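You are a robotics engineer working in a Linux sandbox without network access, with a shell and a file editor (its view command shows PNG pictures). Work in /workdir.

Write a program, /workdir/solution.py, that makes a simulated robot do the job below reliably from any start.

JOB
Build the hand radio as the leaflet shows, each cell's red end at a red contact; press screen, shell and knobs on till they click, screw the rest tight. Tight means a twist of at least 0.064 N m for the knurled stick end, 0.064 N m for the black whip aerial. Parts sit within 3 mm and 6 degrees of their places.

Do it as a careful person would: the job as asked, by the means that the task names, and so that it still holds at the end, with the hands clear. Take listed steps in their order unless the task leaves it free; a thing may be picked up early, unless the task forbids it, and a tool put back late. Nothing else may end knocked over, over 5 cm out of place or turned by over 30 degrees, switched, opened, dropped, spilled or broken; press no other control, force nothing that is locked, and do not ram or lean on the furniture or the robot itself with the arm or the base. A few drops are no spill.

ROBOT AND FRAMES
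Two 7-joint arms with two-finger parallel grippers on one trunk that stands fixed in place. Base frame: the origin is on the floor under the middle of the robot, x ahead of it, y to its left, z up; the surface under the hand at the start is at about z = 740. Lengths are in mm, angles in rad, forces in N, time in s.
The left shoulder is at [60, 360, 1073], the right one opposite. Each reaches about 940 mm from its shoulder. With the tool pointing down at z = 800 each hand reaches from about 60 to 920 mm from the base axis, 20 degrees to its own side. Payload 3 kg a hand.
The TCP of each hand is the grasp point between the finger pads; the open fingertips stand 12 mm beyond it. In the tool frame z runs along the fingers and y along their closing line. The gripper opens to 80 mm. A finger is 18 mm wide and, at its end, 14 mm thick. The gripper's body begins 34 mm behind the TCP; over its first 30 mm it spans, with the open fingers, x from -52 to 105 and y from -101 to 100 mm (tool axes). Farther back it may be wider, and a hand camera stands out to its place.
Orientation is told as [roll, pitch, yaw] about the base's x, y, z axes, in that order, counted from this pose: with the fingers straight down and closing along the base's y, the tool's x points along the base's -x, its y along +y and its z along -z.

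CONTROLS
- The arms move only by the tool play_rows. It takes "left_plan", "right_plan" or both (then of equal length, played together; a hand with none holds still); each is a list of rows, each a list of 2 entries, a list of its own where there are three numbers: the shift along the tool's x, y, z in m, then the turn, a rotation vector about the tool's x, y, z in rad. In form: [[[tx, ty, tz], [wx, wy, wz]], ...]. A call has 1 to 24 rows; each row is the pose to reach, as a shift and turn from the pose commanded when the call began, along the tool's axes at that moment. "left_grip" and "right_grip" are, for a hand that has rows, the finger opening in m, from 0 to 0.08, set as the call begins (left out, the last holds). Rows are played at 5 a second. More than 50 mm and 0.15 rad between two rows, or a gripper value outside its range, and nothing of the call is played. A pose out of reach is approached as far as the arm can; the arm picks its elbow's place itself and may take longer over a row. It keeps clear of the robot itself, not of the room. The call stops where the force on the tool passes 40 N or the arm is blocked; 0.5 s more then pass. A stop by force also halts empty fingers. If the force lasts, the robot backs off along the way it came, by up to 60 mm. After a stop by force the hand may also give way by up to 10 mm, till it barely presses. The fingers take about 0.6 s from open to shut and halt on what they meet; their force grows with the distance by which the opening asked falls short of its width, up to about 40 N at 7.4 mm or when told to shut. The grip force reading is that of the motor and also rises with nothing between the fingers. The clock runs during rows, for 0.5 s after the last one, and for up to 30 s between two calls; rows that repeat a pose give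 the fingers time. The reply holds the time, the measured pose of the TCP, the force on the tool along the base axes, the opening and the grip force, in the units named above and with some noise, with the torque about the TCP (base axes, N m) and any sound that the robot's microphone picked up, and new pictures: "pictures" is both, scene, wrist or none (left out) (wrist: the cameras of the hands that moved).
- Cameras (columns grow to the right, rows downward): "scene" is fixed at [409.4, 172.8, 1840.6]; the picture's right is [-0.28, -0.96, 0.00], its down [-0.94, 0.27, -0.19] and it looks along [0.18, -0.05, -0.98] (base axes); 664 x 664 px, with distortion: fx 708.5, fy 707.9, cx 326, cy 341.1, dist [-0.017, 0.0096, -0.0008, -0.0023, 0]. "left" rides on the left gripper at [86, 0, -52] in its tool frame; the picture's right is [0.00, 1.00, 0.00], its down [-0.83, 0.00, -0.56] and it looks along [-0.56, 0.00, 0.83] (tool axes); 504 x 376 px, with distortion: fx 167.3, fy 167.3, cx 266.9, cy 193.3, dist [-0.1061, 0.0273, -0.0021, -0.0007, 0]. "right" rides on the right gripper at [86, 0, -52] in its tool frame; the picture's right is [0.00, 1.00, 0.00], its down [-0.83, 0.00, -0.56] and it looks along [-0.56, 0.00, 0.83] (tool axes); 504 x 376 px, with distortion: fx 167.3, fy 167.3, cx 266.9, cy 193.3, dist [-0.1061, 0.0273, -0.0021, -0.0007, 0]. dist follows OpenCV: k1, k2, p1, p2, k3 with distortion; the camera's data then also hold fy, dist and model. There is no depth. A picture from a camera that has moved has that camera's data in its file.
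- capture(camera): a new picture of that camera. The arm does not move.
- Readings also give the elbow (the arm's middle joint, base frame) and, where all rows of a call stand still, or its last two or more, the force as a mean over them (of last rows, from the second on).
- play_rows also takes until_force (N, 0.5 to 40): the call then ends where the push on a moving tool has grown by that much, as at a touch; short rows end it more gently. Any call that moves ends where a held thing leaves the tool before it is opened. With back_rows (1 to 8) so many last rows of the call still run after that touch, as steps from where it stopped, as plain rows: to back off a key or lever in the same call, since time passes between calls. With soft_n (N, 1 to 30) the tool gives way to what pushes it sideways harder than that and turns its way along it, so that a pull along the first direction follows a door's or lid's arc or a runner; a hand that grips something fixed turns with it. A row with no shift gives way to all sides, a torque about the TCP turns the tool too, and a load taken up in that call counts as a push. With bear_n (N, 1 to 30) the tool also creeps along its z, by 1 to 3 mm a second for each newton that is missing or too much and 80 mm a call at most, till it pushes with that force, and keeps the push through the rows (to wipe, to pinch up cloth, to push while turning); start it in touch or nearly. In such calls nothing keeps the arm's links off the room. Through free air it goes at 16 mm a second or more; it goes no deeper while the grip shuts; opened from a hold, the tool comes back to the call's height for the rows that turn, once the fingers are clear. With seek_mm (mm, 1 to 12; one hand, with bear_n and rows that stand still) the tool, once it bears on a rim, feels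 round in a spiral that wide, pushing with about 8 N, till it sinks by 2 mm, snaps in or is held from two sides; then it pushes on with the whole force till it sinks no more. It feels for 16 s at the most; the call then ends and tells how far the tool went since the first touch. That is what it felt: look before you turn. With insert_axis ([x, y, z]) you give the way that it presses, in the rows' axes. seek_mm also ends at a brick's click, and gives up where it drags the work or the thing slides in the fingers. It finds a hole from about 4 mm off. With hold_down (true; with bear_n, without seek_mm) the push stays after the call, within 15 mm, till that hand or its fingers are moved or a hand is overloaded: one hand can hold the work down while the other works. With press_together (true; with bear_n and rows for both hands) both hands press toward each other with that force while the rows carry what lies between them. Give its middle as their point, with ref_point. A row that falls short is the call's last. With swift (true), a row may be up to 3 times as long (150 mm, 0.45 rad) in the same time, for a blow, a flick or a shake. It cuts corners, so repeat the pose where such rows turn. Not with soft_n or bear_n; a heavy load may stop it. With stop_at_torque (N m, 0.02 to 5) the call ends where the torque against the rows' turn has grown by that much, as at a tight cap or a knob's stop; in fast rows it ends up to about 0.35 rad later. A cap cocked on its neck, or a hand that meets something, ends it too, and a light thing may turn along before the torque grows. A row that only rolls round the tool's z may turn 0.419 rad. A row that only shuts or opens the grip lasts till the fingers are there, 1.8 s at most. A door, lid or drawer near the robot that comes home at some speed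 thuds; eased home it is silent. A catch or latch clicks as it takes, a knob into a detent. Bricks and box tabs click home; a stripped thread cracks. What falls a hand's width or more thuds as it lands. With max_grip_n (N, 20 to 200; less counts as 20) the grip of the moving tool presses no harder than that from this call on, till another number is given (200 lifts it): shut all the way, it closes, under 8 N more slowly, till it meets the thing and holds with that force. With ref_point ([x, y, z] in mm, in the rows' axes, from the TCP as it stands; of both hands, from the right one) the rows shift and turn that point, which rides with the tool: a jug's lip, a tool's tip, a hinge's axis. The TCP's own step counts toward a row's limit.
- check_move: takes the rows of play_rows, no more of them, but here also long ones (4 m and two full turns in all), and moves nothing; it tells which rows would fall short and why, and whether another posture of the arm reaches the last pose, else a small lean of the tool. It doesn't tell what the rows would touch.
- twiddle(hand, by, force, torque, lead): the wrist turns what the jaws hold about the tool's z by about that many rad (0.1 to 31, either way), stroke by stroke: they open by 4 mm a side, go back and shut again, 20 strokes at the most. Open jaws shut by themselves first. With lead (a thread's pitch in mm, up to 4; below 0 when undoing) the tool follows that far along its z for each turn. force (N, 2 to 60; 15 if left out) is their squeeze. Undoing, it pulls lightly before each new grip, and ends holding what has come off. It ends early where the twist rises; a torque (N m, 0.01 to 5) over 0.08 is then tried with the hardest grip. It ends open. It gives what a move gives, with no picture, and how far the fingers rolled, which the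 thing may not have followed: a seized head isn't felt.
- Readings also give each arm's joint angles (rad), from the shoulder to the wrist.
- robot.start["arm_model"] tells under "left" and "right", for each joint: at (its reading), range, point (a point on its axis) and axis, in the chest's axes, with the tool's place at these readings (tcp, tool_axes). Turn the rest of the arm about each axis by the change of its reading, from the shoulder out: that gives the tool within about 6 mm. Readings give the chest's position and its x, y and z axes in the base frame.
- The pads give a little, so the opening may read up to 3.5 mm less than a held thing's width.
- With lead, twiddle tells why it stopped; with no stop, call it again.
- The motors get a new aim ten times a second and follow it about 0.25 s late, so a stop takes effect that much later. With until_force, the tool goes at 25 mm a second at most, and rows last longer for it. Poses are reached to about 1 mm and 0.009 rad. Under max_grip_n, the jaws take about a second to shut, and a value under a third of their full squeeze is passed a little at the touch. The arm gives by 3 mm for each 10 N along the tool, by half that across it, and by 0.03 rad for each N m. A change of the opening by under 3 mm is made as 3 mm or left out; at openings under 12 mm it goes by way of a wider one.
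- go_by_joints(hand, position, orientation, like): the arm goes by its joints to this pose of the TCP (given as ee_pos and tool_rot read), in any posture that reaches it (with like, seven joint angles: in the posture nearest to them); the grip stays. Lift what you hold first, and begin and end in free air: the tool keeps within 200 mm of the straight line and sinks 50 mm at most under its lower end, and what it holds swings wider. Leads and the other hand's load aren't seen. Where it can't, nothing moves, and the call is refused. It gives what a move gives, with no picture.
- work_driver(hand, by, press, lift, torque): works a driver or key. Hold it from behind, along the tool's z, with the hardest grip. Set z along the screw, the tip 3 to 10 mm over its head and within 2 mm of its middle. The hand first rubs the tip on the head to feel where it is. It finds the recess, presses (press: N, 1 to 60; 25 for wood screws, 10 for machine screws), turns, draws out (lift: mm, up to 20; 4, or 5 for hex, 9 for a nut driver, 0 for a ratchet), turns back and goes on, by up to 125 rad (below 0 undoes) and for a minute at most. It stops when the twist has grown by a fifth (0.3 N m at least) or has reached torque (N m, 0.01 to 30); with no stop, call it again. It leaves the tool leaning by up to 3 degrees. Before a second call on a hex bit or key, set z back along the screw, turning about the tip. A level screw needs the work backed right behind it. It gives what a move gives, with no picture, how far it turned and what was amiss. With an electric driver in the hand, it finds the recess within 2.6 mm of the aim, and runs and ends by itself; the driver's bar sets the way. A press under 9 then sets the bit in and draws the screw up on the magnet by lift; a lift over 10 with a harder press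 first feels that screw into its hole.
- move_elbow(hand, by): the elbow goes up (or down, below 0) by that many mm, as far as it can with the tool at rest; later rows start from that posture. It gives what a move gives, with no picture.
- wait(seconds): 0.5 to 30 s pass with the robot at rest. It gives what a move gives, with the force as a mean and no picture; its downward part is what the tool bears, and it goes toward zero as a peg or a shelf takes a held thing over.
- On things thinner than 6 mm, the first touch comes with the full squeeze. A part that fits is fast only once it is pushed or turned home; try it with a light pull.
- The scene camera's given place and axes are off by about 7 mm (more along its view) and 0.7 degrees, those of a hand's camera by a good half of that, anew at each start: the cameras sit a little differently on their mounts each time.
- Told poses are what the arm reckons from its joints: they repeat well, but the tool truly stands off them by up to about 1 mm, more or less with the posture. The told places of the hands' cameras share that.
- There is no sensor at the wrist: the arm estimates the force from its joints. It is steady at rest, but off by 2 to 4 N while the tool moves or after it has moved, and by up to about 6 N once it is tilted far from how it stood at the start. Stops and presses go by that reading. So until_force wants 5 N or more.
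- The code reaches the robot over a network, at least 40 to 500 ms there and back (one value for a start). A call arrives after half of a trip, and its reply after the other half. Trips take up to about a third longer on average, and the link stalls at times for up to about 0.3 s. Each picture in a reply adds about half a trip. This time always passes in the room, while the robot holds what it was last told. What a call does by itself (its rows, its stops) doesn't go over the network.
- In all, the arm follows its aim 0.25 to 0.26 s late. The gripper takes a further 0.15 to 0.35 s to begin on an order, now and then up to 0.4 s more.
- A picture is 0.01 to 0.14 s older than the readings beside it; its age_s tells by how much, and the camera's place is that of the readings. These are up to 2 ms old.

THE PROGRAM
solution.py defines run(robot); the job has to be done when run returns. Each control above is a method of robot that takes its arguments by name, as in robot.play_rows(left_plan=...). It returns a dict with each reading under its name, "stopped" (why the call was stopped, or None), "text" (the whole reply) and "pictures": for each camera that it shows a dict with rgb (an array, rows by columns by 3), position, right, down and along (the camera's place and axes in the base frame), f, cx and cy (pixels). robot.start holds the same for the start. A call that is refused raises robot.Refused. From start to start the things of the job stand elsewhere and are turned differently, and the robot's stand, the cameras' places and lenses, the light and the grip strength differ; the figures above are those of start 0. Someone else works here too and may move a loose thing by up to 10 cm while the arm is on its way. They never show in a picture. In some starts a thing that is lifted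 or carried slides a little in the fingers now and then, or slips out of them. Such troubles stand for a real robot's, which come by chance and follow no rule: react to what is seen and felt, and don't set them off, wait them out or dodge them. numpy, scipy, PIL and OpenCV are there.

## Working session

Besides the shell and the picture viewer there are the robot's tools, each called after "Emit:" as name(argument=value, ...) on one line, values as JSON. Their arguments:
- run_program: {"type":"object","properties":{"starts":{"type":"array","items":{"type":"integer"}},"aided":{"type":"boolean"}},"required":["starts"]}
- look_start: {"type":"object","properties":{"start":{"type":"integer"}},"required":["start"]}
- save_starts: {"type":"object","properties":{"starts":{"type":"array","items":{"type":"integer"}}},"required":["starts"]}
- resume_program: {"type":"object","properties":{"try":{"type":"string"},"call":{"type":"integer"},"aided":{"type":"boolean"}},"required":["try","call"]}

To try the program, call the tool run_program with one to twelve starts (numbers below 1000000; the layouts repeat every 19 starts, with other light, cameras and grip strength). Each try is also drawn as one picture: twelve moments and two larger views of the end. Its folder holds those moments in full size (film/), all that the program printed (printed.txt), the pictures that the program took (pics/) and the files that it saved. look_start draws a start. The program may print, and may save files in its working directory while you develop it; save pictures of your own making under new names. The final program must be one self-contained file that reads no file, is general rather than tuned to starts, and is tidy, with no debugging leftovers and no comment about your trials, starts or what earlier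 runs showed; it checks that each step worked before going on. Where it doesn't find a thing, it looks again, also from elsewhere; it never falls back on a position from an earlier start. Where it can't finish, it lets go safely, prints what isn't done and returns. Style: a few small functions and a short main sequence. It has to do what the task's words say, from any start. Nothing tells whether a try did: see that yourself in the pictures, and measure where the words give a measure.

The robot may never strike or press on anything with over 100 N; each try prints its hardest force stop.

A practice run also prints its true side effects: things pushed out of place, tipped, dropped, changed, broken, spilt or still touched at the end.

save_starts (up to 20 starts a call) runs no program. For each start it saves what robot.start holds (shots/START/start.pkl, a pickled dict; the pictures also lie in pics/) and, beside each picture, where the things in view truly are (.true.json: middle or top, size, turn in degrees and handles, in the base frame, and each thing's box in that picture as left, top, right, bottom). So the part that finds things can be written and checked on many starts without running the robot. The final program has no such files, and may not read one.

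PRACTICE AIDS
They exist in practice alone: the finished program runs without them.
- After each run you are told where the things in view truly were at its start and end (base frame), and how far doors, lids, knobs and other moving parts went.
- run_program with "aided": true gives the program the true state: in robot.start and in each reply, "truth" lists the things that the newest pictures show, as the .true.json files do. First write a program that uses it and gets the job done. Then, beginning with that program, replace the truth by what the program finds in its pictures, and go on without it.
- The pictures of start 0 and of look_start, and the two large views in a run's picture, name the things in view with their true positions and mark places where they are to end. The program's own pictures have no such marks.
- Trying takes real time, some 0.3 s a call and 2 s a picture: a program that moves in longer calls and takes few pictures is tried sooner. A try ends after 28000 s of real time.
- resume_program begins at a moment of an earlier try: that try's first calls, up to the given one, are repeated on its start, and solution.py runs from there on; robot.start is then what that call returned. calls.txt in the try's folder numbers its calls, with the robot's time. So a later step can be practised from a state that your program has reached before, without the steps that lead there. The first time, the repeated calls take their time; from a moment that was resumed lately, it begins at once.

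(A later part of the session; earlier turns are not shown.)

```bash
cd /workdir && sed -n 1,520p solution.py
```

```text
"""Builds the hand radio. Lengths are in mm, angles in rad, poses are 4 x 4 matrices."""
import contextlib
import itertools

import cv2
import numpy as np
from scipy.spatial import cKDTree
from scipy.spatial.transform import Rotation

cv2.setNumThreads(1)
X, Y, Z = np.eye(3)


# ---------------------------------------------------------------- geometry

def pose(at=(0, 0, 0), turn=(0, 0, 0)):
    """A pose from a point and a rotation vector or matrix."""
    T = np.eye(4)
    turn = np.asarray(turn, float)
    T[:3, :3] = turn if turn.ndim == 2 else cv2.Rodrigues(turn)[0]
    T[:3, 3] = at
    return T


def turned(vector):
    return pose(turn=vector)


def inv(T):
    return pose(-T[:3, 3] @ T[:3, :3], T[:3, :3].T)


def apply(T, points):
    return np.asarray(points) @ T[:3, :3].T + T[:3, 3]


def rotvec(T):
    return Rotation.from_matrix(T[:3, :3]).as_rotvec()


def norm(v):
    return np.sqrt(np.sum(np.square(v), -1))


def cross(a, b):
    a, b = np.asarray(a), np.asarray(b)
    return a[..., [1, 2, 0]] * b[..., [2, 0, 1]] - a[..., [2, 0, 1]] * b[..., [1, 2, 0]]


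def unit(v):
    return v / (norm(v)[..., None] + 1e-12)


def swing(a, b):
    """The shortest turn that takes direction a to direction b."""
    axis = cross(a, b)
    return turned(unit(axis if norm(axis) > 1e-9 else cross(a, [.6, .8, .01]))
                  * np.arctan2(norm(axis), np.dot(a, b)))


def nudged(T, step):
    """T shifted by step[:3] and turned about its own origin by step[3:], in the outer axes."""
    return pose(T[:3, 3] + step[:3], turned(step[3:])[:3, :3] @ T[:3, :3])


def lean(T):
    """How far a pose's z stands off the vertical."""
    return np.arccos(min(1, abs(T[2, 2])))


def spread(a, b, gap):
    """Evenly spaced points between a and b."""
    n = max(1, int(round(norm(b - a) / gap)))
    return a + np.outer((np.arange(n) + .5) / n, b - a)


class Solid:
    """An upright convex prism or frustum."""

    def __init__(self, outline, z0, z1, colour, taper=1., is_round=False):
        outline = np.array(outline, float)
        middle, n = outline.mean(0), len(outline)
        self.low = np.c_[outline, np.full(n, z0)]
        self.high = np.c_[middle + (outline - middle) * taper, np.full(n, z1)]
        sides = unit(cross(np.roll(self.low, -1, 0) - self.low, self.high - self.low))
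        self.normals = np.r_[sides, [-Z, Z]]
        self.offsets = np.r_[np.sum(sides * self.low, 1), -z0, z1]
        self.colour, self.is_round = colour, is_round

    def edges(self, gap):
        """Rows of point, direction, the normals of both faces, and whether the edge is sharp."""
        n = len(self.low)
        for i in range(n):
            side, before = self.normals[i], self.normals[i - 1 if i else n - 1]
            for a, b, other in ((self.low[i], self.low[(i + 1) % n], -Z),
                                (self.high[i], self.high[(i + 1) % n], Z),
                                (self.low[i], self.high[i], before)):
                for p in spread(a, b, gap):
                    yield np.r_[p, unit(b - a), side, other, side @ other < .8]

    def skin(self, gap):
        """Rows of point and normal, all over the surface."""
        n = len(self.low)
        for i in range(n):
            j = (i + 1) % n
            for t in spread(np.zeros(1), np.ones(1), gap / norm(self.low[j] - self.low[i])):
                for p in spread(self.low[i] * (1 - t) + self.low[j] * t,
                                self.high[i] * (1 - t) + self.high[j] * t, gap):
                    yield np.r_[p, self.normals[i]]
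        for ring, normal in ((self.low, -Z), (self.high, Z)):
            lo, hi = ring.min(0), ring.max(0)
            for x, y in itertools.product(*(spread(lo[[k]], hi[[k]], gap)[:, 0] for k in (0, 1))):
                if self.holds(np.array([x, y, lo[2]]), .01):
                    yield np.r_[x, y, lo[2], normal]

    def holds(self, points, margin=0.):
        return np.all(points @ self.normals.T < self.offsets + margin, -1)


def box(sx, sy, z0, z1, colour, x=0., y=0., corner=0.):
    signs = np.array([(1, 1), (-1, 1), (-1, -1), (1, -1)])
    half = np.array([sx, sy]) / 2 - corner
    arcs = np.linspace(0, np.pi / 2, 4) if corner else [0.]
    return Solid([(x, y) + s * half + corner * np.array([np.cos(a + k * np.pi / 2), np.sin(a + k * np.pi / 2)])
                  for k, s in enumerate(signs) for a in arcs], z0, z1, colour)


def rod(diameter, z0, z1, colour, x=0., y=0., taper=1.):
    n = 20 if diameter > 10 else 12
    a = np.arange(n) * 2 * np.pi / n
    radius = diameter / (1 + np.cos(np.pi / n))
    return Solid(np.c_[x + radius * np.cos(a), y + radius * np.sin(a)], z0, z1, colour, taper, True)


class Shape:
    """A thing made of solids, with sample points on its edges (or only the top ones) and its surface."""

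    def __init__(self, *solids, gap=2.5, tops=False):
        self.solids = solids
        self.normals = np.vstack([s.normals for s in solids])
        self.offsets = np.concatenate([s.offsets for s in solids])
        self.firsts = np.cumsum([0] + [len(s.offsets) for s in solids[:-1]])
        edge = np.array([(*e, k) for k, s in enumerate(solids) for e in s.edges(gap) if not tops or e[11] > .99])
        self.palette = np.array([s.colour for s in solids])
        self.edge = edge[self.depth(edge[:, :3] + .02 * edge[:, 6:9] + .1 * edge[:, 9:12] * (not tops)) > 0]
        rim = self.edge[:, :3] - .6 * self.edge[:, 6:9] * [1, 1, 0] + .05 * self.edge[:, 9:12]
        self.edge = np.c_[self.edge, (self.depth(rim) < 0) & (np.abs(self.edge[:, 11]) > .99)]
        for s in solids:
            same = s.holds(rim) & (self.palette[self.edge[:, 13].astype(int)] == s.colour) & (self.edge[:, 14] > 0)
            self.edge, rim = self.edge[~same], rim[~same]
        skin, colours = map(np.array, zip(*((p, s.colour) for s in solids for p in s.skin(1.6 * gap))))
        bare = self.depth(skin[:, :3] + .05 * skin[:, 3:]) > 0
        self.skin, self.colours = skin[bare], colours[bare]
        self.corners = np.vstack([np.r_[s.low, s.high] for s in solids])
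        self.middle = (self.corners.min(0) + self.corners.max(0)) / 2
        self.size = np.ptp(self.corners, axis=0).max()
        dots = np.r_[self.edge[:, :3], self.skin[:, :3]]
        self.dots = dots[np.unique(np.round(dots / gap), axis=0, return_index=True)[1]]

    def depth(self, points):
        """About how far each point lies outside the shape; below 0 inside."""
        return np.maximum.reduceat(points @ self.normals.T - self.offsets, self.firsts, -1).min(-1)

    def hides(self, points, eye):
        """Whether the shape stands between each point and the eye."""
        rate = (eye - points) @ self.normals.T
        t = (self.offsets - .15 - points @ self.normals.T) / np.where(np.abs(rate) < 1e-9, 1e-9, rate)
        return np.any(np.maximum.reduceat(np.where(rate < 0, t, 0), self.firsts, 1).clip(0)
                      < np.minimum.reduceat(np.where(rate > -1e-9, t, 1), self.firsts, 1).clip(max=1), 1)

    def outline(self, T, eye):
        """The edge points in view from the eye, the outward direction across the edge, and the colour inside."""
        local, e = apply(inv(T), eye), self.edge
        side, cap = (np.sum((local - e[:, :3]) * e[:, k:k + 3], 1) > 0 for k in (6, 9))
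        cap &= e[:, 14] == 0
        e = np.c_[e, side ^ cap][np.where(e[:, 12] > 0, side | cap, side ^ cap)]
        e = e[~self.hides(e[:, :3], local)]
        across = unit(cross(local - e[:, :3], e[:, 3:6]))
        across *= np.sign(np.sum(across * (e[:, 6:9] + e[:, 9:12] * e[:, 15:]), 1))[:, None]
        return apply(T, e[:, :3]), across @ T[:3, :3].T, self.palette[e[:, 13].astype(int)]


# ---------------------------------------------------------------- the kit
# Seats are told in the tray's frame: its origin is on the mat under the middle of the lower shell,
# x runs from the cells to the aerial, y to the left.

class Kind:
    """A sort of part: its shape, symmetry and ways to rest. It is gripped by its first solid, or else by a spare."""

    def __init__(self, name, shape, fold, rests, *spare, lifts=(0,), trust=1.):
        self.name, self.shape, self.fold, self.lifts = name, shape, fold, lifts
        self.trust = trust * min(1, shape.size / 40) ** .2  # small and plain shapes may fit a picture by chance
        self.handles = shape.solids[0], *spare
        colour = max(sorted(set(shape.colours)), key=list(shape.colours).count)
        self.telltale = None if colour in ("steel", "silver", "khaki") else colour
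        self.twins = [turned(Z * 2 * np.pi * k / fold) for k in range(fold)]
        self.rests = [swing(unit(np.array(up, float)), Z) for up in rests]

    def apart(self, A, B):
        """About how far two poses of such a part lie from each other."""
        middle, turn = self.shape.middle, A[:3, :3].T @ B[:3, :3]
        cosine = turn[2, 2] if self.fold == ROUND else max(np.sum(turn * twin[:3, :3]) - 1 for twin in self.twins) / 2
        return norm(apply(A, middle) - apply(B, middle)) + np.arccos(np.clip(cosine, -1, 1)) * self.shape.size / 2


def gimbal(colour):
    return Kind(colour + " gimbal", Shape(
        box(43.6, 43.6, 0, 25, colour), rod(38, 25, 31.3, colour), rod(31, 31.3, 31.4, "any"),
        rod(6.5, 31.4, 38.4, "any"), rod(4, 38.4, 47.4, "steel"), gap=3), 4, [Z, X], rod(38, 25, 31.3, colour))


ROUND = 24
CELL = Kind("cell", Shape(rod(18, 0, 56.4, "teal"), rod(18, 56.4, 64, "red"), rod(14.5, -.1, 0, "any"),
                          rod(8, 64, 64.6, "any")), ROUND, [X])
SENDER = Kind("sender", Shape(box(15.6, 35.6, 0, 23.6, "steel"), rod(8, 23.6, 31.6, "brass"),
                              rod(5.8, 31.6, 40.4, "brass")), 2, [Z, X, Y, (.94, 0, -.34)], rod(7, 23.6, 40, "brass"))
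SPEAKER = Kind("speaker", Shape(rod(17.8, 0, 17.5, "black"), rod(18, 15, 17.6, "steel")), ROUND, [Z, X, -Z])
BOARD = Kind("board", Shape(box(14, 30, 1.4, 10.4, "any", x=13), box(62, 42, 0, 1.4, "green", corner=2.5),
                            box(6, 17.5, 1.4, 9.6, "black", x=-10)), 1, [Z], lifts=(0, 7))
SCREEN = Kind("screen", Shape(box(27.6, 39.6, 15, 24, "black"), box(14, 26, 0, 15, "black"),
                              box(23, 35, 24, 24.1, "mint")), 2, [Z, X, Y, (.9, 0, .43), (0, .9, .43), -Z],
              box(14, 26, 0, 15, "black"))
POT = Kind("pot", Shape(box(17.8, 21.8, 0, 21.6, "khaki"), rod(6, 23.5, 37, "steel"), rod(8.4, 21.6, 23.5, "steel"),
                        rod(6, 37, 42, "steel", taper=.4)), 2, [Z, X, Y], rod(6, 23.5, 37, "steel"))
RED_GIMBAL, BLUE_GIMBAL = gimbal("red"), gimbal("blue")
SHELL = Kind("upper shell", Shape(
    box(19.4, 12, 23.6, 40, "white", x=20.8), box(120.3, 176.3, 0, 23.6, "white", corner=9),
    box(29, 41, 23.6, 23.7, "any", x=-9), rod(13, 23.6, 23.7, "any", x=45),
    *(rod(d, 23.6, 23.7, "any", x, i * y) for d, x, y in ((39, 0, 50), (9, 42, 58)) for i in (1, -1)), gap=4), 1, [Z])
KNOB = Kind("knob", Shape(rod(19.9, 0, 13.9, "orange"), rod(6, -.1, 0, "bore"), gap=2), ROUND, [Z, X, -Z])
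STICK = Kind("stick end", Shape(rod(11.5, 0, 17.1, "silver"), rod(4.4, -.1, 0, "bore"), gap=1.6), ROUND, [X, Z, -Z],
             trust=.83)
AERIAL = Kind("aerial", Shape(
    rod(12.4, 46, 60, "black"), rod(12.4, 13, 46, "black"), rod(10.4, 0, 13, "any"),
    rod(12.4, 60, 77.5, "black", taper=.83), rod(10.3, 77.5, 81, "black", taper=.73)), ROUND, [Z, X],
    rod(12.4, 13, 60, "black"))

CLICKED, SCREWED = (SCREEN, SHELL, KNOB), (STICK, AERIAL)
DULL = [AERIAL, SCREEN, SPEAKER, SENDER, POT, POT, STICK, STICK]
STOCK = [SHELL, RED_GIMBAL, BLUE_GIMBAL, BOARD, CELL, CELL, KNOB, KNOB] + DULL

MAT = box(280, 780, -9, 0, "mat")
TABLE_Z = -9
TABLE = box(790, 1220, -40, TABLE_Z, "wood", x=-20, y=15)
LEAFLET = Shape(box(2, 420, 0, 297, "white"), gap=15)
LEAFLET_AT = pose((168, 0, -5), Y * np.pi / 6)
POCKETS = [(0, 50, 22.4, 22.4, 10.4, 12.6), (0, -50, 22.4, 22.4, 10.4, 12.6), (42, 58, 9.4, 11.4, 7.4, 11.6),
           (42, -58, 9.4, 11.4, 7.4, 11.6), (45, 0, 8.4, 18.4, 7.4, 12.5)]
SIGNS = list(itertools.product((1, -1), repeat=2))
BRACKETS = [box(*size, 4, top, "mark", x + i * (hx + 2.4 - size[0] / 2), y + j * (hy + 2.4 - size[1] / 2))
            for x, y, hx, hy, arm, top in POCKETS for i, j in SIGNS for size in ((arm, 2.4), (2.4, arm))]
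GUARDS = [box(2.4, 6, 4, 16.5, "mark", -44 + i * 10.65, j * y) for i, j in SIGNS for y in (24.5, 72.5)]
POSTS = [rod(6.7, 4, 8.5, "mark", 1.5 + i * 25.5, i * 14) for i in (1, -1)] + [rod(22.7, 4, 10.7, "mark", x=-43)]
MARKS = Shape(*BRACKETS, *GUARDS, *POSTS, tops=True)
TRAY = Shape(*MARKS.solids, box(120, 176, 0, 4, "grey", corner=8),
             *(box(3, 170, 4, 11.4, "grey", x=i * 58.5) for i in (1, -1)),
             *(box(114, 3, 4, 11.4, "grey", y=i * 86.5) for i in (1, -1)),
             *(box(12, 2.4, 4, 20, "grey", -44, i * y) for i in (1, -1) for y in (14.3, 82.7)),
             *(box(3, 10, 4, 16, "grey", x, i * y) for i in (1, -1) for x, y in ((55.5, 30), (-55.5, 59))),
             *(box(10, 3, 4, 16, "grey", 0, i * 83.5) for i in (1, -1)))
HOLDERS = Shape(*(box(4, 6, 0, 11, "wood", x + i * 11.5, 305 + j * 25) for x in (-61, -106) for i, j in SIGNS),
                *(rod(3, 0, 9, "black", -110, y) for y in (-172, -214)),
                *(box(6, 36, 0, 6, "wood", x, 165) for x in (-39, 1)),
                *(box(8, 40, 0, 6, "wood", x=i * 64.5) for i in (1, -1)),
                *(box(30, 8, 0, 6, "wood", y=i * 92.5) for i in (1, -1)))


class Part:
    """One part, where it was last seen."""

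    def __init__(self, kind, T, score):
        self.kind, self.T, self.score, self.seated = kind, T, score, False

    def overlaps(self, other):
        return np.mean(other.kind.shape.depth(apply(inv(other.T) @ self.T, self.kind.shape.dots)) < 1) > .15

    @property
    def middle(self):
        return apply(self.T, self.kind.shape.middle)


class Bench:
    """What stands on the table."""

    def __init__(self, tray):
        self.tray, self.leaflet, self.parts = tray, tray @ LEAFLET_AT, []
        self.scene, self.clues = None, []

    def lose(self, part):
        """Forgets where a part is, and keeps the spot under it as a clue."""
        self.parts.remove(part)
        self.clues.append(np.r_[part.middle[:2], self.ground(part.middle) + 9])

    def loose(self):
        return [part for part in self.parts if not part.seated]

    def missing(self):
        kinds = list(STOCK)
        for part in self.parts:
            kinds.remove(part.kind)
        return kinds

    def ground(self, points, margin=0.):
        """The height of the mat or the table under each point."""
        p = np.abs(apply(inv(self.tray), points)[..., :2])
        return self.tray[2, 3] + np.where(np.all(p < MAT.low[0, :2] + margin, -1), 0, TABLE_Z)

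    def hover(self, shape, T, shifts=np.zeros(3)):
        """How far a thing, at each of the shifts, is above the ground under it."""
        points = apply(T, shape.dots)
        low = points[np.argsort(points[:, 2])[:np.sum(points[:, 2] < points[:, 2].min() - TABLE_Z)]]
        points = low[::len(low) // 60 + 1] + shifts[..., None, :]
        return np.min(points[..., 2] - self.ground(points, -1), -1)

    def perch(self, spot, radius):
        """How high above the mat the radio reaches around a spot."""
        points = np.vstack([apply(T, shape.dots) for shape, T in [(TRAY, self.tray), *self.seated()]])
        return np.max(points[norm((points - spot)[:, :2]) < radius, 2] - self.tray[2, 3], initial=0)

    def seated(self):
        return [(part.kind.shape, part.T) for part in self.parts if part.seated]

    def covered(self, part):
        """Whether another part lies over much of this one."""
        points, sky = apply(part.T, part.kind.shape.dots), part.middle + 1000 * Z
        return any(other.kind.shape.hides(apply(inv(other.T), points), apply(inv(other.T), sky)).mean() > .25
                   for other in self.parts if other is not part)

    def from_leaflet(self, points):
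        p = apply(inv(self.leaflet), points)
        return np.maximum(-p[..., 0] - 1, np.maximum(np.abs(p[..., 1]) - 210, p[..., 2] - 297))

    def room(self, points):
        """The distance of each point from the leaflet, the walls, and the ground with what may yet stand on it."""
        unknown = max((kind.shape.corners[:, 2].max() for kind in self.missing()), default=0)
        walls = np.min(TABLE.low[0, :2] + 25 - apply(inv(self.tray), points)[..., :2], -1)
        return np.min([points[..., 2] - self.ground(points, 1.5) - unknown, self.from_leaflet(points) - 4, walls], 0)

    def table(self, gap):
        """A grid of points a little above the table, the mat and the radio, and which of them are not too far out."""
        x, y = np.meshgrid(*(np.arange(a, b, gap) for a, b in zip(TABLE.low[2, :2], TABLE.low[0, :2])), indexing="ij")
        points = apply(self.tray, np.stack([x, y, 0 * x], -1))
        points[..., 2] = self.ground(points) + 9
        over = (np.abs(x) < 62) & (np.abs(y) < 90)
        points[over, 2] += [.7 * self.perch(point, 8) for point in points[over]]
        return points, (self.from_leaflet(points) > 8) & (x < 300) & (np.abs(y - 15) < 590)

    def things(self, but=None):
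        """The shapes and poses of all that stands up from the mat and the table."""
        fixed = [(TRAY, self.tray), (HOLDERS, self.tray), (LEAFLET, self.leaflet)]
        return fixed + [(part.kind.shape, part.T) for part in self.parts if part is not but]

    def neighbours(self, point, but=None):
        return [(shape, T) for shape, T in self.things(but)
                if norm(apply(T, shape.middle) - point) < 65 + shape.size / 2]

    def cloud(self, but=None):
        return np.vstack([apply(T, shape.dots) for shape, T in self.things(but)])


# ---------------------------------------------------------------- pictures

DOWN = np.diag([-1., 1, -1, 1])
BOX_POINTS = np.array([p for p in itertools.product((-1, 1), (-1, 0, 1), (-1, 1))])


def hand_boxes(opening, stroke=0.):
    """Middles and half sizes of the hand's boxes in the tool's frame; first the fingers, which open by a stroke."""
    a, b = opening / 2, (opening + stroke) / 2
    boxes = np.array([(-9, 9, a, b + 14, -9, 12), (-9, 9, -b - 14, -a, -9, 12),
                      (-11, 11, a + 3, b + 26, -34, -9), (-11, 11, -b - 26, -a - 3, -34, -9),
                      (-32, 32, -101, 101, -100, -34), (-52, 52, -101, 101, -160, -43),
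                      (72, 96, -16, 16, -70, -47), (50, 112, -16, 16, -110, -64)], float)
    return (boxes[:, ::2] + boxes[:, 1::2]) / 2, (boxes[:, 1::2] - boxes[:, ::2]) / 2


def camera_pose(picture):
    axes = np.transpose([picture["right"], picture["down"], picture["along"]])
    return pose(picture["position"], Rotation.from_matrix(axes).as_matrix())


def white_balance(rgb):
    """The gains that give the mat in a picture its usual blue; None if too little of it shows."""
    mat = rgb[(rgb[..., 2] > 1.4 * rgb[..., 0] + 5) & (rgb[..., 1] > 45)]
    if len(mat) > 5000:
        return np.float32((.68, 1, 1.38) / np.median(mat / mat[:, 1:2], 0))


def lookup(image, pixels):
    """The image's values at any array of pixel positions."""
    flat = pixels.reshape(-1, 2).astype(np.float32)
    rows = np.pad(flat, ((0, 256 - len(flat) % 256), (0, 0))).reshape(-1, 256, 2)
    values = cv2.remap(image, rows, None, cv2.INTER_LINEAR).reshape(-1, *image.shape[2:])
    return values[:len(flat)].reshape(pixels.shape[:-1] + image.shape[2:])


# Ranges of log(red / green), log(blue / green) and log(brightness).
COLOURS = {
    "teal": (-2, -.55, -.2, .1, 0, 9), "red": (.6, 3, -.33, .3, 0, 9), "orange": (.4, 1.3, -1.3, -.38, 0, 9),
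    "green": (-1.2, -.33, -.9, -.25, 0, 9), "blue": (-1, -.1, .45, 2, 0, 9), "brass": (.12, .5, -2, -.6, 0, 9),
    "mint": (-.26, .02, -.42, -.08, 3.9, 9), "white": (-.09, .09, -.11, .07, 4.9, 9),
    "black": (-.4, .3, -.4, .35, 0, 3.8), "steel": (-.4, .25, -.45, .3, 3.8, 9), "khaki": (0, .3, -.7, -.15, 3.6, 9),
    "silver": (-.3, .13, -.17, .25, 3.8, 9)}


class View:
    """A picture, with the pose of its camera and of the hand that carries it."""

    def __init__(self, picture, camera, tool=None, opening=80.):
        self.picture, self.camera, self.tool = picture, camera, tool
        self.image = cv2.GaussianBlur(picture["rgb"].astype(np.float32), (0, 0), .6)
        self.maps = {}
        self.free = np.zeros(self.image.shape[:2], np.uint8)
        self.free[3:-3 if tool is None else 318, 3:-3] = 1
        if tool is not None:
            for middle, half in list(zip(*hand_boxes(opening)))[:4]:
                self.cover(self.free, apply(tool, middle + half * BOX_POINTS))

    @property
    def eye(self):
        return self.camera[:3, 3]

    def project(self, points):
        c, p = (points - self.eye) @ self.camera[:3, :3], self.picture
        x, y = (np.clip(c[..., k] / np.maximum(c[..., 2], 1e-3), -3, 3) for k in (0, 1))
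        k1, k2, p1, p2, k3 = p["dist"]
        r = x * x + y * y
        g = 1 + r * (k1 + r * (k2 + r * k3))
        return np.stack([p["f"] * (x * g + 2 * p1 * x * y + p2 * (r + 2 * x * x)) + p["cx"],
                         p["fy"] * (y * g + p1 * (r + 2 * y * y) + 2 * p2 * x * y) + p["cy"]], -1)

    def cover(self, mask, points):
        """Clears from a mask the pixels of the convex thing that these points span, and a rim around."""
        points = points[(points - self.eye) @ self.camera[:3, 2] > .4 * norm(points - self.eye)]
        if len(points):
            hull = cv2.convexHull(np.rint(self.project(points)).astype(np.int32))
            cv2.polylines(cv2.fillConvexPoly(mask, hull, 0), [hull], True, 0, 4)

    def shows(self, points):
        return lookup(self.free, self.project(points)) > 0

    def colours(self, points):
        return lookup(self.image, self.project(points))

    def likeness(self, colour):
        """For each pixel, 0 to 255: how well it fits the colour's name."""
        if colour not in self.maps:
            r, g, b = cv2.split(cv2.log(self.image + 10))
            low, high = np.reshape(COLOURS[colour], (3, 2)).T.tolist()
            miss = sum(np.square((v - v.clip(lo, hi)) / soft)
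                       for v, lo, hi, soft in zip((r - g, b - g, (r + g + b) / 3), low, high, (.08, .08, .25)))
            self.maps[colour] = (255 / (1 + miss) ** 2).astype(np.uint8)
        return self.maps[colour]

    def contrast(self):
        """For each pixel: how strong an edge runs through it, and twice the angle of the slope."""
        gx, gy = (cv2.Sobel(self.image, -1, k, 1 - k, scale=1 / 8) for k in (1, 0))
        xx, xy, yy = (cv2.transform(a * b, np.ones((1, 3))) for a, b in ((gx, gx), (gx, gy), (gy, gy)))
        grey = cv2.transform(self.image, np.ones((1, 3)) / 3)
        return np.sqrt((xx + yy) / (grey + 10)) / 1.2, np.arctan2(2 * xy, xx - yy)

    def slopes(self):
        """For each of eight directions and each pixel, 0 to 255: how clearly an edge runs across it there."""
        if "slopes" not in self.maps:
            contrast, angle = self.contrast()
            clear = np.clip(contrast * 1.6 - .3, 0, 1) * (contrast > .7 * cv2.dilate(contrast, None)) * self.free
            self.maps["slopes"] = np.array([cv2.blur(cv2.dilate(
                (255 * clear * np.clip(2.2 * np.cos(angle - k * np.pi / 4) - 1.05, 0, 1)).astype(np.uint8),
                None), (3, 3)) for k in range(8)])
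        return self.maps["slopes"]

    def edges(self, points, across, colours, reach):
        """Seeks an edge near each point: how far it lies across (px), the mm per pixel, and how clear it is."""
        pixels = self.project(points)
        along = unit(self.project(points + .3 * cross(unit(points - self.eye), across)) - pixels)
        way = (self.project(points + .3 * across) - pixels) / .3
        way -= along * np.sum(way * along, 1)[:, None]
        k = np.arange(-int(2 * reach) - 2, int(2 * reach) + 3) / 2
        line = pixels[:, None] + k[:, None] * unit(way)[:, None]
        profile = sum(lookup(self.image, line + s * along[:, None]) for s in (-1, 0, 1)) / 3
        step = profile[:, 2:] - profile[:, :-2]
        step = np.where(colours[:, None] == "mark", np.maximum(0, -step.sum(2)) / 1.7, norm(step))
        a, b, c = step[:, :-2], step[:, 1:-1], step[:, 2:]
        contrast = b / (np.sqrt(profile[:, 2:-2].mean(2) + 10) * 1.2) * ((b >= a) & (b > c))
        hue = np.ones_like(contrast)
        for colour in set(colours) & set(COLOURS) - {"silver"}:
            inside = (line[:, 2:-2] - 1.8 * unit(way)[:, None])[colours == colour]
            hue[colours == colour] = .3 + .7 * lookup(self.likeness(colour), inside) / 255
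        merit = np.minimum(contrast, 1 + .2 * contrast) * hue * np.exp(-(k[2:-2] / reach) ** 2)
        i = np.arange(len(b)), merit.argmax(1)
        offset = k[2:-2][i[1]] + np.clip(.25 * (a - c)[i] / np.minimum((a - 2 * b + c)[i], -1e-6), -.25, .25)
        return offset, 1 / (norm(way) + 1e-6), np.clip(contrast[i] * 1.6 - .3, 0, 1) * hue[i]


# ---------------------------------------------------------------- fitting shapes to pictures

ANY_WAY = np.array([20, 20, 20, .5, .5, .5])
ON_LEVEL = np.array([20, 20, .15, 1e-5, 1e-5, .5])


def unhidden(view, points, others):
    """Which points the view shows with none of the other things, given as shape and pose, before them."""
    seen = view.shows(points)
    for shape, T in others:
        seen &= ~shape.hides(apply(inv(T), points), apply(inv(T), view.eye))
    return seen


def sightings(view, shape, T, reach, others=()):
    """The shape's edges as found in a view: points, directions across (px per mm), offsets (px), weights."""
    points, across, colours = shape.outline(T, view.eye)
    seen = unhidden(view, points, others)
    offset, scale, weight = view.edges(points[seen], across[seen], colours[seen], reach)
    return points[seen], across[seen] / scale[:, None], offset, weight


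def robust_step(J, offset, weight, width, give, strayed):
    """The step that explains most offsets; `give` is how far each unknown may stray from its first guess."""
    step = np.zeros(J.shape[1])
    for _ in range(4):
```

```bash
cd /workdir && sed -n 520,1000p solution.py
```

```text
    for _ in range(4):
        w = weight / (1 + ((offset - J @ step) / width) ** 2) ** 2
        step = np.linalg.solve((J.T * w) @ J + np.diag(give ** -2.), (J.T * w) @ offset - strayed / give ** 2)
    return step


def fit(shape, T, views, give=ANY_WAY, reaches=(3, 2, 2, 1.5, 1.2, 1.2), others=()):
    """The pose near T at which the shape's edges lie on those in the views, and the share that does."""
    strayed, pivot = np.zeros(6), shape.middle
    for reach in reaches:
        found = [sightings(view, shape, T, reach, others) for view in views]
        points, across, offset, weight = map(np.concatenate, zip(*found))
        J = np.c_[across, cross(points - apply(T, pivot), across)]
        step = robust_step(J, offset, weight, reach * .7, give, strayed)
        strayed += step
        T = nudged(T @ pose(pivot), step) @ pose(-pivot)
    return T, np.sum(weight * np.exp(-((offset - J @ step) / .8) ** 2)) / (len(weight) + 5)


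def plan_view(view, T, half, gap):
    """The colours of the plane z = 0 of T as seen from above, and where the view shows it."""
    x, y = np.meshgrid(*(np.arange(-h, h + gap / 2, gap) for h in half), indexing="ij")
    points = apply(T, np.stack([x, y, 0 * x], -1))
    return view.colours(points), view.shows(points)


def find_mat(views, height):
    """A first guess at the tray's frame, from the blue mat on the table; None if no mat shows."""
    level, best = pose((600, 0, height - TABLE_Z)), (1500, None)
    for turn in np.arange(-.5, .51, .025):
        frame, votes = level @ turned(Z * turn), 0
        for view in views:
            rgb, seen = plan_view(view, frame, (400, 700), 5)
            blueness = np.log((rgb[..., 2] + 5) / (rgb[..., 0] + 5))
            votes = votes + seen * ((blueness > .25) - 1. * (blueness < -.15))
        sums = cv2.boxFilter(np.clip(votes, -1, 1), -1, (157, 57), normalize=False)
        i, j = np.unravel_index(sums.argmax(), sums.shape)
        if sums.max() > best[0]:
            best = sums.max(), frame @ pose((i * 5 - 400, j * 5 - 700, 0))
    return best[1]


def spot_marks(view, tray):
    """How well, and how far shifted in the tray's plane, a view shows the white marks of the tray."""
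    x, y = np.meshgrid(np.arange(-58., 59), np.arange(-86., 87), indexing="ij")
    marks = np.any([s.holds(np.stack([x, y, 0 * x + 10], -1), .3) for s in BRACKETS], 0)
    rgb, seen = plan_view(view, tray @ pose(Z * 9.5), (88, 116), 1)
    grey = np.log(rgb.min(2) + 10)
    grey = np.clip(grey - cv2.GaussianBlur(grey, (0, 0), 4), -.4, .4) * seen
    likeness = cv2.matchTemplate(grey, cv2.GaussianBlur(marks.astype(np.float32), (0, 0), 1), cv2.TM_CCOEFF_NORMED)
    return likeness.max(), np.subtract(np.unravel_index(likeness.argmax(), likeness.shape), 30)


def calibrate(views, tray, distant):
    """From views of the empty tray: its pose, the camera's true mount on the hand, and the share of edges met."""
    mount, trials = inv(views[0].tool) @ views[0].camera, []
    for rise, turn in itertools.product((-8, -4, 0, 4, 8), (-.03, 0, .03)):
        guess = tray @ pose(Z * rise, Z * turn)
        likeness, shifts = zip(*(spot_marks(view, guess) for view in views))
        trials.append((sum(likeness), guess, rise, shifts))
    _, guess, rise, shifts = max(trials, key=lambda trial: trial[0])
    rows = [np.c_[-guess[:3, :3].T @ view.camera[:3, :3], np.eye(3)[:, :2]] for view in views]
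    step = robust_step(np.vstack(rows), np.c_[shifts, [rise] * len(views)].ravel(), 1, 10,
                       np.array([5, 5, 5, 50, 50.]), 0)
    tray, mount, strayed = guess @ pose((*step[3:], -rise)), mount @ pose(step[:3]), np.zeros(12)
    give = np.array([20, 20, 2, 1e-5, 1e-5, .1, 8, 8, 8, .02, .02, .02])
    for reach in (3, 3, 2.5, 2, 2, 2, 1.5, 1.2, 1.2):
        rows = []
        for view in views + [view for view in distant if reach < 3 and norm(view.eye - tray[:3, 3]) < 330]:
            view.camera = view.tool @ mount
            points, across, offset, weight = sightings(view, MARKS, tray, reach)
            R = view.camera[:3, :3]
            rows.append(np.c_[across, cross(points - tray[:3, 3], across),
                              -across @ R, -cross(points - view.eye, across) @ R, offset, weight])
        J, offset, weight = np.split(np.vstack(rows), [12, 13], 1)
        step = robust_step(J, offset[:, 0], weight[:, 0], reach * .7, give, strayed)
        strayed += step
        tray, mount = nudged(tray, step[:6]), mount @ pose(step[6:9], step[9:])
    return tray, mount, np.mean(weight * np.exp(-(offset / .8) ** 2))


# ---------------------------------------------------------------- finding parts

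def facing(shape, T, view):
    """The surface points of known colour that face a view, and their colours; silver mirrors the ground it faces."""
    skin, eye = shape.skin, apply(inv(T), view.eye)
    rays = unit(eye - skin[:, :3])
    cosine = np.sum(rays * skin[:, 3:], 1)
    seen = (cosine > .2) & np.isin(shape.colours, list(COLOURS))
    seen &= (shape.colours != "silver") | ((2 * cosine[:, None] * skin[:, 3:] - rays) @ T[2, :3] > 0)
    seen[seen] = ~shape.hides(skin[seen, :3], eye)
    return apply(T, skin[seen, :3]), shape.colours[seen]


def hue_share(shape, T, views, others=()):
    """How much of the shape's surface shows the right colour; each of its colours has a say."""
    shares = {}
    for view in views:
        points, colours = facing(shape, T, view)
        seen = unhidden(view, points, others)
        for colour in set(colours[seen]):
            pixels = view.project(points[seen & (colours == colour)])
            shares.setdefault(colour, []).extend(lookup(view.likeness(colour), pixels) / 255)
    if not shares:
        return 0
    return np.exp(np.average([np.log(np.mean(share) + .01) for share in shares.values()],
                             weights=[len(share) ** .5 for share in shares.values()]))


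def shift_scores(shape, T, views, shifts):
    """How well each of the shifts lays the shape on the edges and colours in the views."""
    edge, hue = 0, 0
    for view in views:
        height, width = view.free.shape
        middle = apply(T, shape.middle)
        slide = np.rint(view.project(middle + shifts) - view.project(middle)).astype(int) @ [1, width]
        points, across, _ = (rows[::len(rows) // 50 + 1] for rows in shape.outline(T, view.eye))
        skin, colours = (rows[::len(rows) // 25 + 1] for rows in facing(shape, T, view))
        pixels = view.project(np.r_[points, points + cross(unit(points - view.eye), across), skin])
        index, n = np.rint(pixels).astype(int).clip(0, [width - 1, height - 1]) @ [1, width], len(points)
        du, dv = (pixels[n:2 * n] - pixels[:n]).T
        layer = np.rint(np.arctan2(du, -dv) * 8 / np.pi).astype(int) % 8
        edge += view.slopes().take((index[:n] + layer * height * width)[:, None] + slide, mode="clip").sum(0) / (n + 1)
        hue += sum(view.likeness(colour).take(index[2 * n:][colours == colour, None] + slide, mode="clip").sum(0)
                   for colour in set(colours)) / (len(colours) + 1)
    return edge * (hue / len(views) + 60) / len(views) / 255 / 315


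def best_shift(shape, T, views, shifts):
    scores = shift_scores(shape, T, views, shifts)
    return scores.max(), pose(shifts[scores.argmax()]) @ T


def postures(kind, spot, bench):
    """Every way in which a part may rest at a spot: level, or leaning on the edge of the mat."""
    local, leans = apply(inv(bench.tray), spot), [np.eye(4)]
    outside = np.abs(local[:2]) - MAT.low[0, :2]
    for k in (0, 1):
        if abs(outside[k]) < kind.shape.size / 2 + 8 and outside[1 - k] < 15:
            axis = cross(Z, bench.tray[:3, k]) * np.sign(local[k])
            leans += [turned(axis * angle) for angle in (.17, .34, .6) if np.sin(angle) * kind.shape.size < 19]
    count = 36 if kind.shape.size > 40 else 24
    for rest, lean in itertools.product(kind.rests, leans):
        for k in range(-(-count // kind.fold) if abs(rest[2, 2]) > .99 else count):
            yield pose(spot) @ lean @ turned(Z * 2 * np.pi * k / count) @ rest @ pose(-kind.shape.middle)


def levelled(kind, T):
    """The nearest pose in which the part would rest on level ground, and by how much that turns it."""
    up = max((rest[2, :3] @ twin[:3, :3] for rest in kind.rests for twin in kind.twins), key=lambda u: u @ T[2, :3])
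    if kind.fold == ROUND and abs(up[2]) < .1:
        up = unit(T[2, :3] * [1, 1, 0])
    turn = rotvec(swing(T[:3, :3] @ up, Z))
    return nudged(T @ pose(kind.shape.middle), np.r_[0, 0, 0, turn]) @ pose(-kind.shape.middle), norm(turn)


def judge(kind, T, views, bench, but=None):
    """Fits a resting part from a first guess; beside the radio, level on the ground if it can be."""
    shape, middle = kind.shape, apply(T, kind.shape.middle)
    others, perch = bench.neighbours(middle, but), bench.perch(middle, shape.size / 2)
    free, share = fit(shape, T, views, others=others)
    fits = [(free, share, .85)] * int(perch > 0 or levelled(kind, free)[1] * shape.size > 3)
    for guess in () if bench.perch(middle, 4) else (T, free):
        level, turn = levelled(kind, guess)
        if turn < .15 or turn * shape.size <= 3:
            drop = min((bench.hover(shape, level) - lift for lift in kind.lifts), key=abs)
            fits.append((*fit(shape, pose(-Z * drop) @ level, views, ON_LEVEL, others=others), 1))
    T, share, trust = max(fits, key=lambda f: f[1] * f[2])
    height = bench.hover(shape, T)
    afloat = min(abs(height - lift) for lift in (*kind.lifts, np.clip(height, 0, perch)))
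    share *= trust * (.25 + .75 * hue_share(shape, T, views, others)) / (1 + (afloat / 5) ** 2)
    return Part(kind, T, share * kind.trust)


def disc(radius, count=8):
    steps = np.linspace(-radius, radius, 2 * count + 1)
    return np.array([(x, y, 0) for x in steps for y in steps if np.hypot(x, y) < radius * 1.05])


def resting_guesses(kind, spot, views, bench):
    """Scores and poses for a part that rests on the mat or the table near a spot."""
    grid = disc(9 + kind.shape.size / 8)
    for T, lift in itertools.product(postures(kind, spot, bench), kind.lifts):
        yield best_shift(kind.shape, T, views, grid + np.outer(lift - bench.hover(kind.shape, T, grid), Z))


def tumbled_guesses(kind, spot, views, bench):
    """Scores and poses for a part that lies any way near a spot, also on top of the radio."""
    perch = bench.perch(spot, kind.shape.size / 2 + 8)
    grid = np.vstack([disc(11 + kind.shape.size / 8) + Z * z for z in np.arange(-6, 7, 2) * min(1, .15 + perch)])
    for tilt in np.linspace(0, np.pi, 13):
        rolls = max(1, round(24 * np.sin(tilt) / kind.fold))
        for roll, spin in itertools.product(np.arange(rolls) / rolls / kind.fold, np.arange(24) / 24):
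            T = pose(spot, Z * spin * 2 * np.pi) @ turned(Y * tilt) @ turned(Z * roll * 2 * np.pi)
            T = T @ pose(-kind.shape.middle)
            for lift in np.arange(6 * (perch > 0), perch + 7, 14) - bench.hover(kind.shape, T):
                yield best_shift(kind.shape, pose(Z * lift) @ T, views, grid)


def match(kind, spot, views, bench, but=None, guess=resting_guesses):
    """The best fit of a kind of part near a spot, apart from the known parts."""
    spot = np.r_[spot[:2], bench.ground(spot) + 10]
    around = spot + Z * bench.perch(spot, 12) + BOX_POINTS * [kind.shape.size / 3, kind.shape.size / 3, 6]
    views = [view for view in views if unhidden(view, around, bench.neighbours(spot, but)).mean() > .6]
    views = sorted(views, key=lambda view: norm(view.eye - spot))[:3]
    guesses, picked = sorted(guess(kind, spot, views, bench) if views else (), key=lambda g: -g[0]), []
    known = [part for part in bench.parts if part is not but and norm(part.middle - spot) < 130]
    for score, T in guesses:
        if (len(picked) < (6 if guess is resting_guesses else 20) and score > .7 * guesses[0][0]
                and all(kind.apart(T, P) > 3 for P in picked) and not any(map(Part(kind, T, 0).overlaps, known))):
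            picked.append(T)
    parts = [judge(kind, T, views, bench, but) for T in picked]
    return max(parts, key=lambda part: part.score, default=Part(kind, pose(spot), 0))


def aligned(view, bench):
    """A distant view with its camera's pose corrected, so that it shows the parts where they are known to be."""
    turns = disc(.04, 26) @ view.camera[:3, :3].T
    scores = sum(shift_scores(part.kind.shape, part.T, [view], cross(part.middle - view.eye, turns))
                 * part.kind.shape.size ** .5 * view.shows(part.middle) for part in bench.parts)
    view = View(view.picture, nudged(view.camera, np.r_[0, 0, 0, turns[np.argmax(scores)]]))
    for reach in (5, 5, 4, 3, 2, 2):
        found = [sightings(view, part.kind.shape, part.T, reach) for part in bench.parts]
        points, across, offset, weight = map(np.concatenate, zip(*found))
        J = -np.c_[across, cross(points - view.eye, across)]
        view.camera = nudged(view.camera, robust_step(J, offset, weight, reach * .7, np.repeat([3, .005], 3), 0))
    return view


def changes(before, after):
    """For each pixel, 0 to 1: how plainly two views from one camera differ."""
    a, b = (cv2.log(view.image + 20) for view in (before, after))
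    b -= np.median(b - a, (0, 1))
    change = sum(np.maximum(p - cv2.dilate(q, None), cv2.erode(q, None) - p).clip(0) for p, q in ((a, b), (b, a)))
    return np.clip(norm(change) / .3 - .17, 0, 1) * after.free


def changed_spots(change, view, bench):
    """The places on the bench that have changed most, the plainest first."""
    points, shown = bench.table(3)
    evidence, spots = cv2.GaussianBlur(lookup(change, view.project(points)) * shown, (0, 0), 3), []
    while len(spots) < 7 and evidence.max() > .04:
        near = norm((points - points.reshape(-1, 3)[evidence.argmax()])[..., :2]) < 42
        spots.append(np.average(points[near], 0, evidence[near]))
        evidence[near | (norm(points - spots[-1]) < 50)] = 0
    return spots


class Survey:
    """Where on the table some views show things that are not known yet."""

    def __init__(self, views, bench):
        (self.points, self.open), self.layers = bench.table(4), []
        border = np.vstack([spread(a, b, 20) for a, b in zip(MAT.low, np.roll(MAT.low, -1, 0))])
        border = apply(bench.tray, border[:, None] + [0, 0, 4.5] + BOX_POINTS * [2, 2, 4.5])
        for view in views:
            distance, free = norm(self.points - view.eye), view.free.copy()
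            near, busy = distance < 420, 255 * np.clip(view.contrast()[0] - 1, 0, 1)
            for a, b in zip(border, np.roll(border, -1, 0)):
                view.cover(free, np.r_[a, b])
            self.layers.append((view, free, busy, near, view.project(self.points[near]), (200 / distance[near]) ** 2))
        for shape, T in bench.things():
            self.explain(shape, T)

    def explain(self, shape, T):
        """Leaves a known thing out from now on."""
        for points in [np.r_[s.low, s.high] for s in shape.solids] if shape is HOLDERS else [shape.dots]:
            for view, free, *_ in self.layers:
                view.cover(free, apply(T, points))

    def spot(self, kind, tried):
        """The likeliest place for a kind of part, away from those tried; None if there is none."""
        sums, weights = np.zeros(self.open.shape), np.full(self.open.shape, .6)
        for view, free, busy, near, pixels, weight in self.layers:
            image = cv2.dilate(busy * free, None, iterations=2)
            if kind.telltale:
                most = image if kind.telltale in ("white", "black") else 255
                image = np.minimum(view.likeness(kind.telltale) * free, most)
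            image = cv2.GaussianBlur(image, (0, 0), 3)
            weight = weight * (lookup(free, pixels) > 0)
            sums[near] += weight * np.log1p(lookup(image, pixels) / 20)
            weights[near] += weight
        evidence = cv2.GaussianBlur(np.expm1(sums / weights) * self.open, (0, 0), kind.shape.size / 18)
        for spot in tried:
            evidence[norm(self.points - spot) < 12 + kind.shape.size / 4] = 0
        if evidence.max() > (.5 if kind.telltale else 1.5):
            return self.points.reshape(-1, 3)[evidence.argmax()]


def find_leaflet(views, bench):
    """The pose at which the leaflet's lower edges best part the paper from the wood around it."""
    edge = LEAFLET.edge[(LEAFLET.edge[:, 0] < 0) & (LEAFLET.edge[:, 2] < 130), :3]
    inward = unit(np.clip(edge, (-1, -209, 1), (-1, 209, 297)) - edge)
    steps = itertools.product(range(-15, 16, 3), range(-81, 82, 3), [0], [0], [0], np.arange(-5, 6) * .014)
    poses, scores = np.array([nudged(bench.leaflet, np.array(step)) for step in steps]), 0
    inside, outside = ((edge + gap * inward) @ poses[:, :3, :3].transpose(0, 2, 1) + poses[:, None, :3, 3]
                       for gap in (3, -3))
    for view in views:
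        blueness = np.log((view.image[..., 2] + 5) / (view.image[..., 0] + 5)).clip(-.5, 0)
        a, b = (lookup(blueness, view.project(points)) for points in (inside, outside))
        scores += np.sum((a - b).clip(-.15, .15) * view.shows(inside) * view.shows(outside), 1)
    return fit(LEAFLET, poses[scores.argmax()], views, ON_LEVEL, (1.5, 1.2, 1.2))[0]


def drift(view, anchors, others):
    """By how much a view shows things, given as shape and pose, shifted from where they are known to be."""
    shift = np.zeros(3)
    for reach in (2.5, 2, 1.5, 1.2):
        moved = [(shape, pose(shift) @ T) for shape, T in anchors]
        found = [sightings(view, shape, T, reach, others + moved[:k] + moved[k + 1:])
                 for k, (shape, T) in enumerate(moved)]
        _, across, offset, weight = map(np.concatenate, zip(*found))
        shift += robust_step(across, offset, weight, reach * .7, np.array([2, 2, .15]), shift)
    return shift, np.sum(weight * np.exp(-(offset / .8) ** 2)) / (len(weight) + 5)


# ---------------------------------------------------------------- the arms

class Trouble(Exception):
    """A step did not go as planned."""


class Chain:
    """The joints of one arm."""

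    def __init__(self, start, side):
        model = start["arm_model"][side]
        chest = pose(start["chest position"], np.transpose(start["chest axes"]))
        self.at = np.array(model["at"])
        self.low, self.high = np.transpose(model["range"])
        self.points = apply(chest, model["point"])
        self.axes = unit(np.array(model["axis"]) @ chest[:3, :3].T)
        self.tool = chest @ pose(model["tcp"], np.transpose(model["tool_axes"]))

    def forward(self, q):
        """For rows of joint angles: the tool's poses, and the points and directions of the axes."""
        T = np.tile(np.eye(4), (len(q), 1, 1))
        points, axes = np.empty((2, len(q), 7, 3))
        for k, (point, axis) in enumerate(zip(self.points, self.axes)):
            points[:, k], axes[:, k] = T[:, :3, :3] @ point + T[:, :3, 3], T[:, :3, :3] @ axis
            K, a = cross(np.eye(3), axis), (q[:, k] - self.at[k])[:, None, None]
            step = np.tile(np.eye(4), (len(q), 1, 1))
            step[:, :3, :3] += np.sin(a) * K + (1 - np.cos(a)) * (K @ K)
            step[:, :3, 3] = point - step[:, :3, :3] @ point
            T = T @ step
        return T @ self.tool, points, axes

    def solve(self, goals, seeds=None):
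        """For each pose the joint angles, with the elbow up, and how awkward they are (inf: out of reach)."""
        goals = np.reshape(goals, (-1, 4, 4))
        low, high = self.low + .12, self.high - .12
        low[3] = .62
        if seeds is None:
            way = goals[:, :2, 3] - self.points[0, :2]
            seeds = np.tile([0, .5, 0, 1.8, 0, .8, 0], (len(goals), 1))
            seeds[:, 0] = np.arctan2(way[:, 1], way[:, 0]) * self.axes[0, 2]
            tools, _, axes = self.forward(seeds)
            rest = goals[:, :3, :3] @ tools[:, :3, :3].transpose(0, 2, 1)
            quat = Rotation.from_matrix(rest).as_quat()
            spin = 2 * np.arctan2(np.sum(quat[:, :3] * axes[:, 6], 1), quat[:, 3])
            first = (low[6] + high[6]) / 2 - np.pi
            seeds[:, 6] = (spin - first) % (2 * np.pi) + first
        q = np.clip(np.broadcast_to(seeds, (len(goals), 7)), low, high)
        for k in range(26):
            tools, points, axes = self.forward(q)
            miss = np.c_[(goals[:, :3, 3] - tools[:, :3, 3]) / 300, Rotation.from_matrix(
                goals[:, :3, :3] @ tools[:, :3, :3].transpose(0, 2, 1)).as_rotvec()]
            J = np.concatenate([cross(axes, tools[:, None, :3, 3] - points) / 300, axes], 2).transpose(0, 2, 1)
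            free = np.where((q <= low) | (q >= high), .02, 1.) if k % 3 else np.ones_like(q)
            pull = -q * [0, 0, .5, 0, .05, 0, 0] * (k < 16) * free
            JW = J * free[:, None]
            gain = np.linalg.solve(JW @ J.transpose(0, 2, 1) + (.02 if k < 6 else 2e-4) * np.eye(6),
                                   miss[..., None] - J @ pull[..., None])
            step = pull + (JW.transpose(0, 2, 1) @ gain)[..., 0]
            q = np.clip(q + step / np.maximum(1, np.abs(step).max(1) / .5)[:, None], low, high)
        cramp = np.maximum(0, .3 - np.minimum(q - low, high - q)).sum(1) * 3 + .3 * np.abs(q[:, 2])
        cramp += 3 * np.maximum(0, .4 - q[:, 5])
        return q, np.where(norm(miss) < .003, cramp, np.inf)


def hand_clearance(bench, tool, cloud, opening, stroke=0., shifts=np.zeros((1, 3)), most=30.):
    """How far the hand, at each of the shifts along its axes, stays from the bench and the cloud."""
    middles, halves = hand_boxes(opening, stroke)
    corners = (middles[:, None] + halves[:, None] * BOX_POINTS).reshape(-1, 3)
    gaps = bench.room(apply(tool, corners + shifts[:, None])).min(1)
    cloud = apply(inv(tool), cloud[norm(cloud - tool[:3, 3]) < 220])
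    for middle, half in zip(middles, halves):
        near = cloud[np.all((cloud > middle - half + shifts.min(0) - most)
                            & (cloud < middle + half + shifts.max(0) + most), 1)]
        gaps = np.minimum(gaps, (np.abs(near - middle - shifts[:, None]) - half).max(2).min(1, initial=most))
    return gaps


def shaded(body, eye, points):
    """Whether an arm, given by points along its middle, stands between each point and the eye."""
    rays, body = unit(points - eye)[..., None, :], body - eye
    return np.any((norm(cross(rays, body)) < 72) & (np.sum(rays * body, -1) > 0), -1)


class Arm:
    """One arm with its hand and camera."""

    def __init__(self, robot, side, bench):
        self.robot, self.side, self.bench = robot, side, bench
        self.chain = Chain(robot.start, side)
        self.other = self.gains = self.held = self.hold = self.width = self.first_seen = None
        self.bias, self.clicked = np.eye(4), False
        self.read(robot.start)
        self.aim, self.posture = self.tool, self.joints
        self.mount = inv(self.tool) @ camera_pose(robot.start["pictures"][side])
        self.home, self.parked = self.tool, self.body(self.joints)

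    def read(self, reply):
        turn = Rotation.from_euler("xyz", reply[self.side + "_tool_rot"]).as_matrix()
        self.tool = inv(self.bias) @ pose(reply[self.side + "_ee_pos"], turn) @ DOWN
        self.joints, self.clock = np.array(reply[self.side + "_joint angles"]), reply["clock"]
        self.opening = reply[self.side + "_gripper_width"]
        self.force = np.array(reply[self.side + "_contact_force"])
        self.clicked |= any(word in str(reply.get("heard")) for word in ("snap", "click"))
        if self.held:
            self.held.T = self.tool @ self.hold
            if "left the tool" in str(reply["stopped"]) or self.opening < min(self.width - 4, 8):
                part, self.held, self.aim = self.held, None, self.tool
                self.bench.lose(part)
                raise Trouble(f"the {part.kind.name} slipped out of the fingers")
        return reply

    def play(self, poses, grip=None, **options):
        """Plays one call of rows through the given poses."""
        steps = [inv(self.aim) @ T for T in poses]
        options[self.side + "_plan"] = [[(T[:3, 3] / 1000).tolist(), rotvec(T).tolist()] for T in steps]
        if grip is not None:
            options[self.side + "_grip"] = float(np.clip(grip, 0, 80)) / 1000
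        reply = self.read(self.robot.play_rows(**options))
        self.aim = self.tool if reply["stopped"] or "bear_n" in options or not self.is_at(poses[-1]) else poses[-1]
        return reply

    def follow(self, stops, step=48., **options):
        """Moves the tool straight from pose to pose."""
        rows = []
        for a, b in zip([self.aim] + stops, stops):
            way = np.r_[b[:3, 3] - a[:3, 3], rotvec(b @ inv(a))]
            n = int(max(norm(way[:3]) / step, norm(way[3:]) / .145)) + 1
            rows += [nudged(a, way * k / n) for k in range(1, n + 1)]
        for k in range(0, len(rows), 24):
            reply = self.play(rows[k:k + 24], **options)
            if self.aim is self.tool:
                break
        return reply

    def line(self, goal, step=25., **options):
        return self.follow([goal], step, **options)

    def look(self, **options):
        picture = self.play([self.aim], pictures="wrist", **options)["pictures"][self.side]
        self.gains = white_balance(picture["rgb"]) if self.gains is None else self.gains
        picture = dict(picture, rgb=picture["rgb"] * (1 if self.gains is None else self.gains))
        return View(picture, self.tool @ self.mount, self.tool, self.opening)

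    def jump(self, goal, joints):
        """Takes a posture by the joints, if the arm agrees to it."""
        told = self.bias @ goal @ DOWN
        with contextlib.suppress(self.robot.Refused):
            reply = self.read(self.robot.go_by_joints(
                hand=self.side, position=told[:3, 3].tolist(), like=joints.tolist(),
                orientation=Rotation.from_matrix(told[:3, :3]).as_euler("xyz").tolist()))
            self.aim = self.tool if reply["stopped"] else goal

    def relax(self):
        """Commands the pose that the tool has, so that it pushes no more."""
        self.jump(self.tool, self.joints)

    def body(self, joints):
        """Points along the middle of the upper arm, the forearm and the hand."""
        (tool,), (points,), _ = self.chain.forward(joints[None])
        hand = apply(tool, [-207 * Z, -140 * Z, (0, 45, -70), (0, -45, -70), (50, 0, -50)])
        return np.r_[spread(points[1], points[3], 60), spread(points[3], points[4], 60), points[4:5], hand]

    def clearance(self, tool, cloud, joints):
        """How far the forearm and the wrist stay from the bench, the cloud and the other arm."""
        points = self.chain.forward(joints[None])[1][0]
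```

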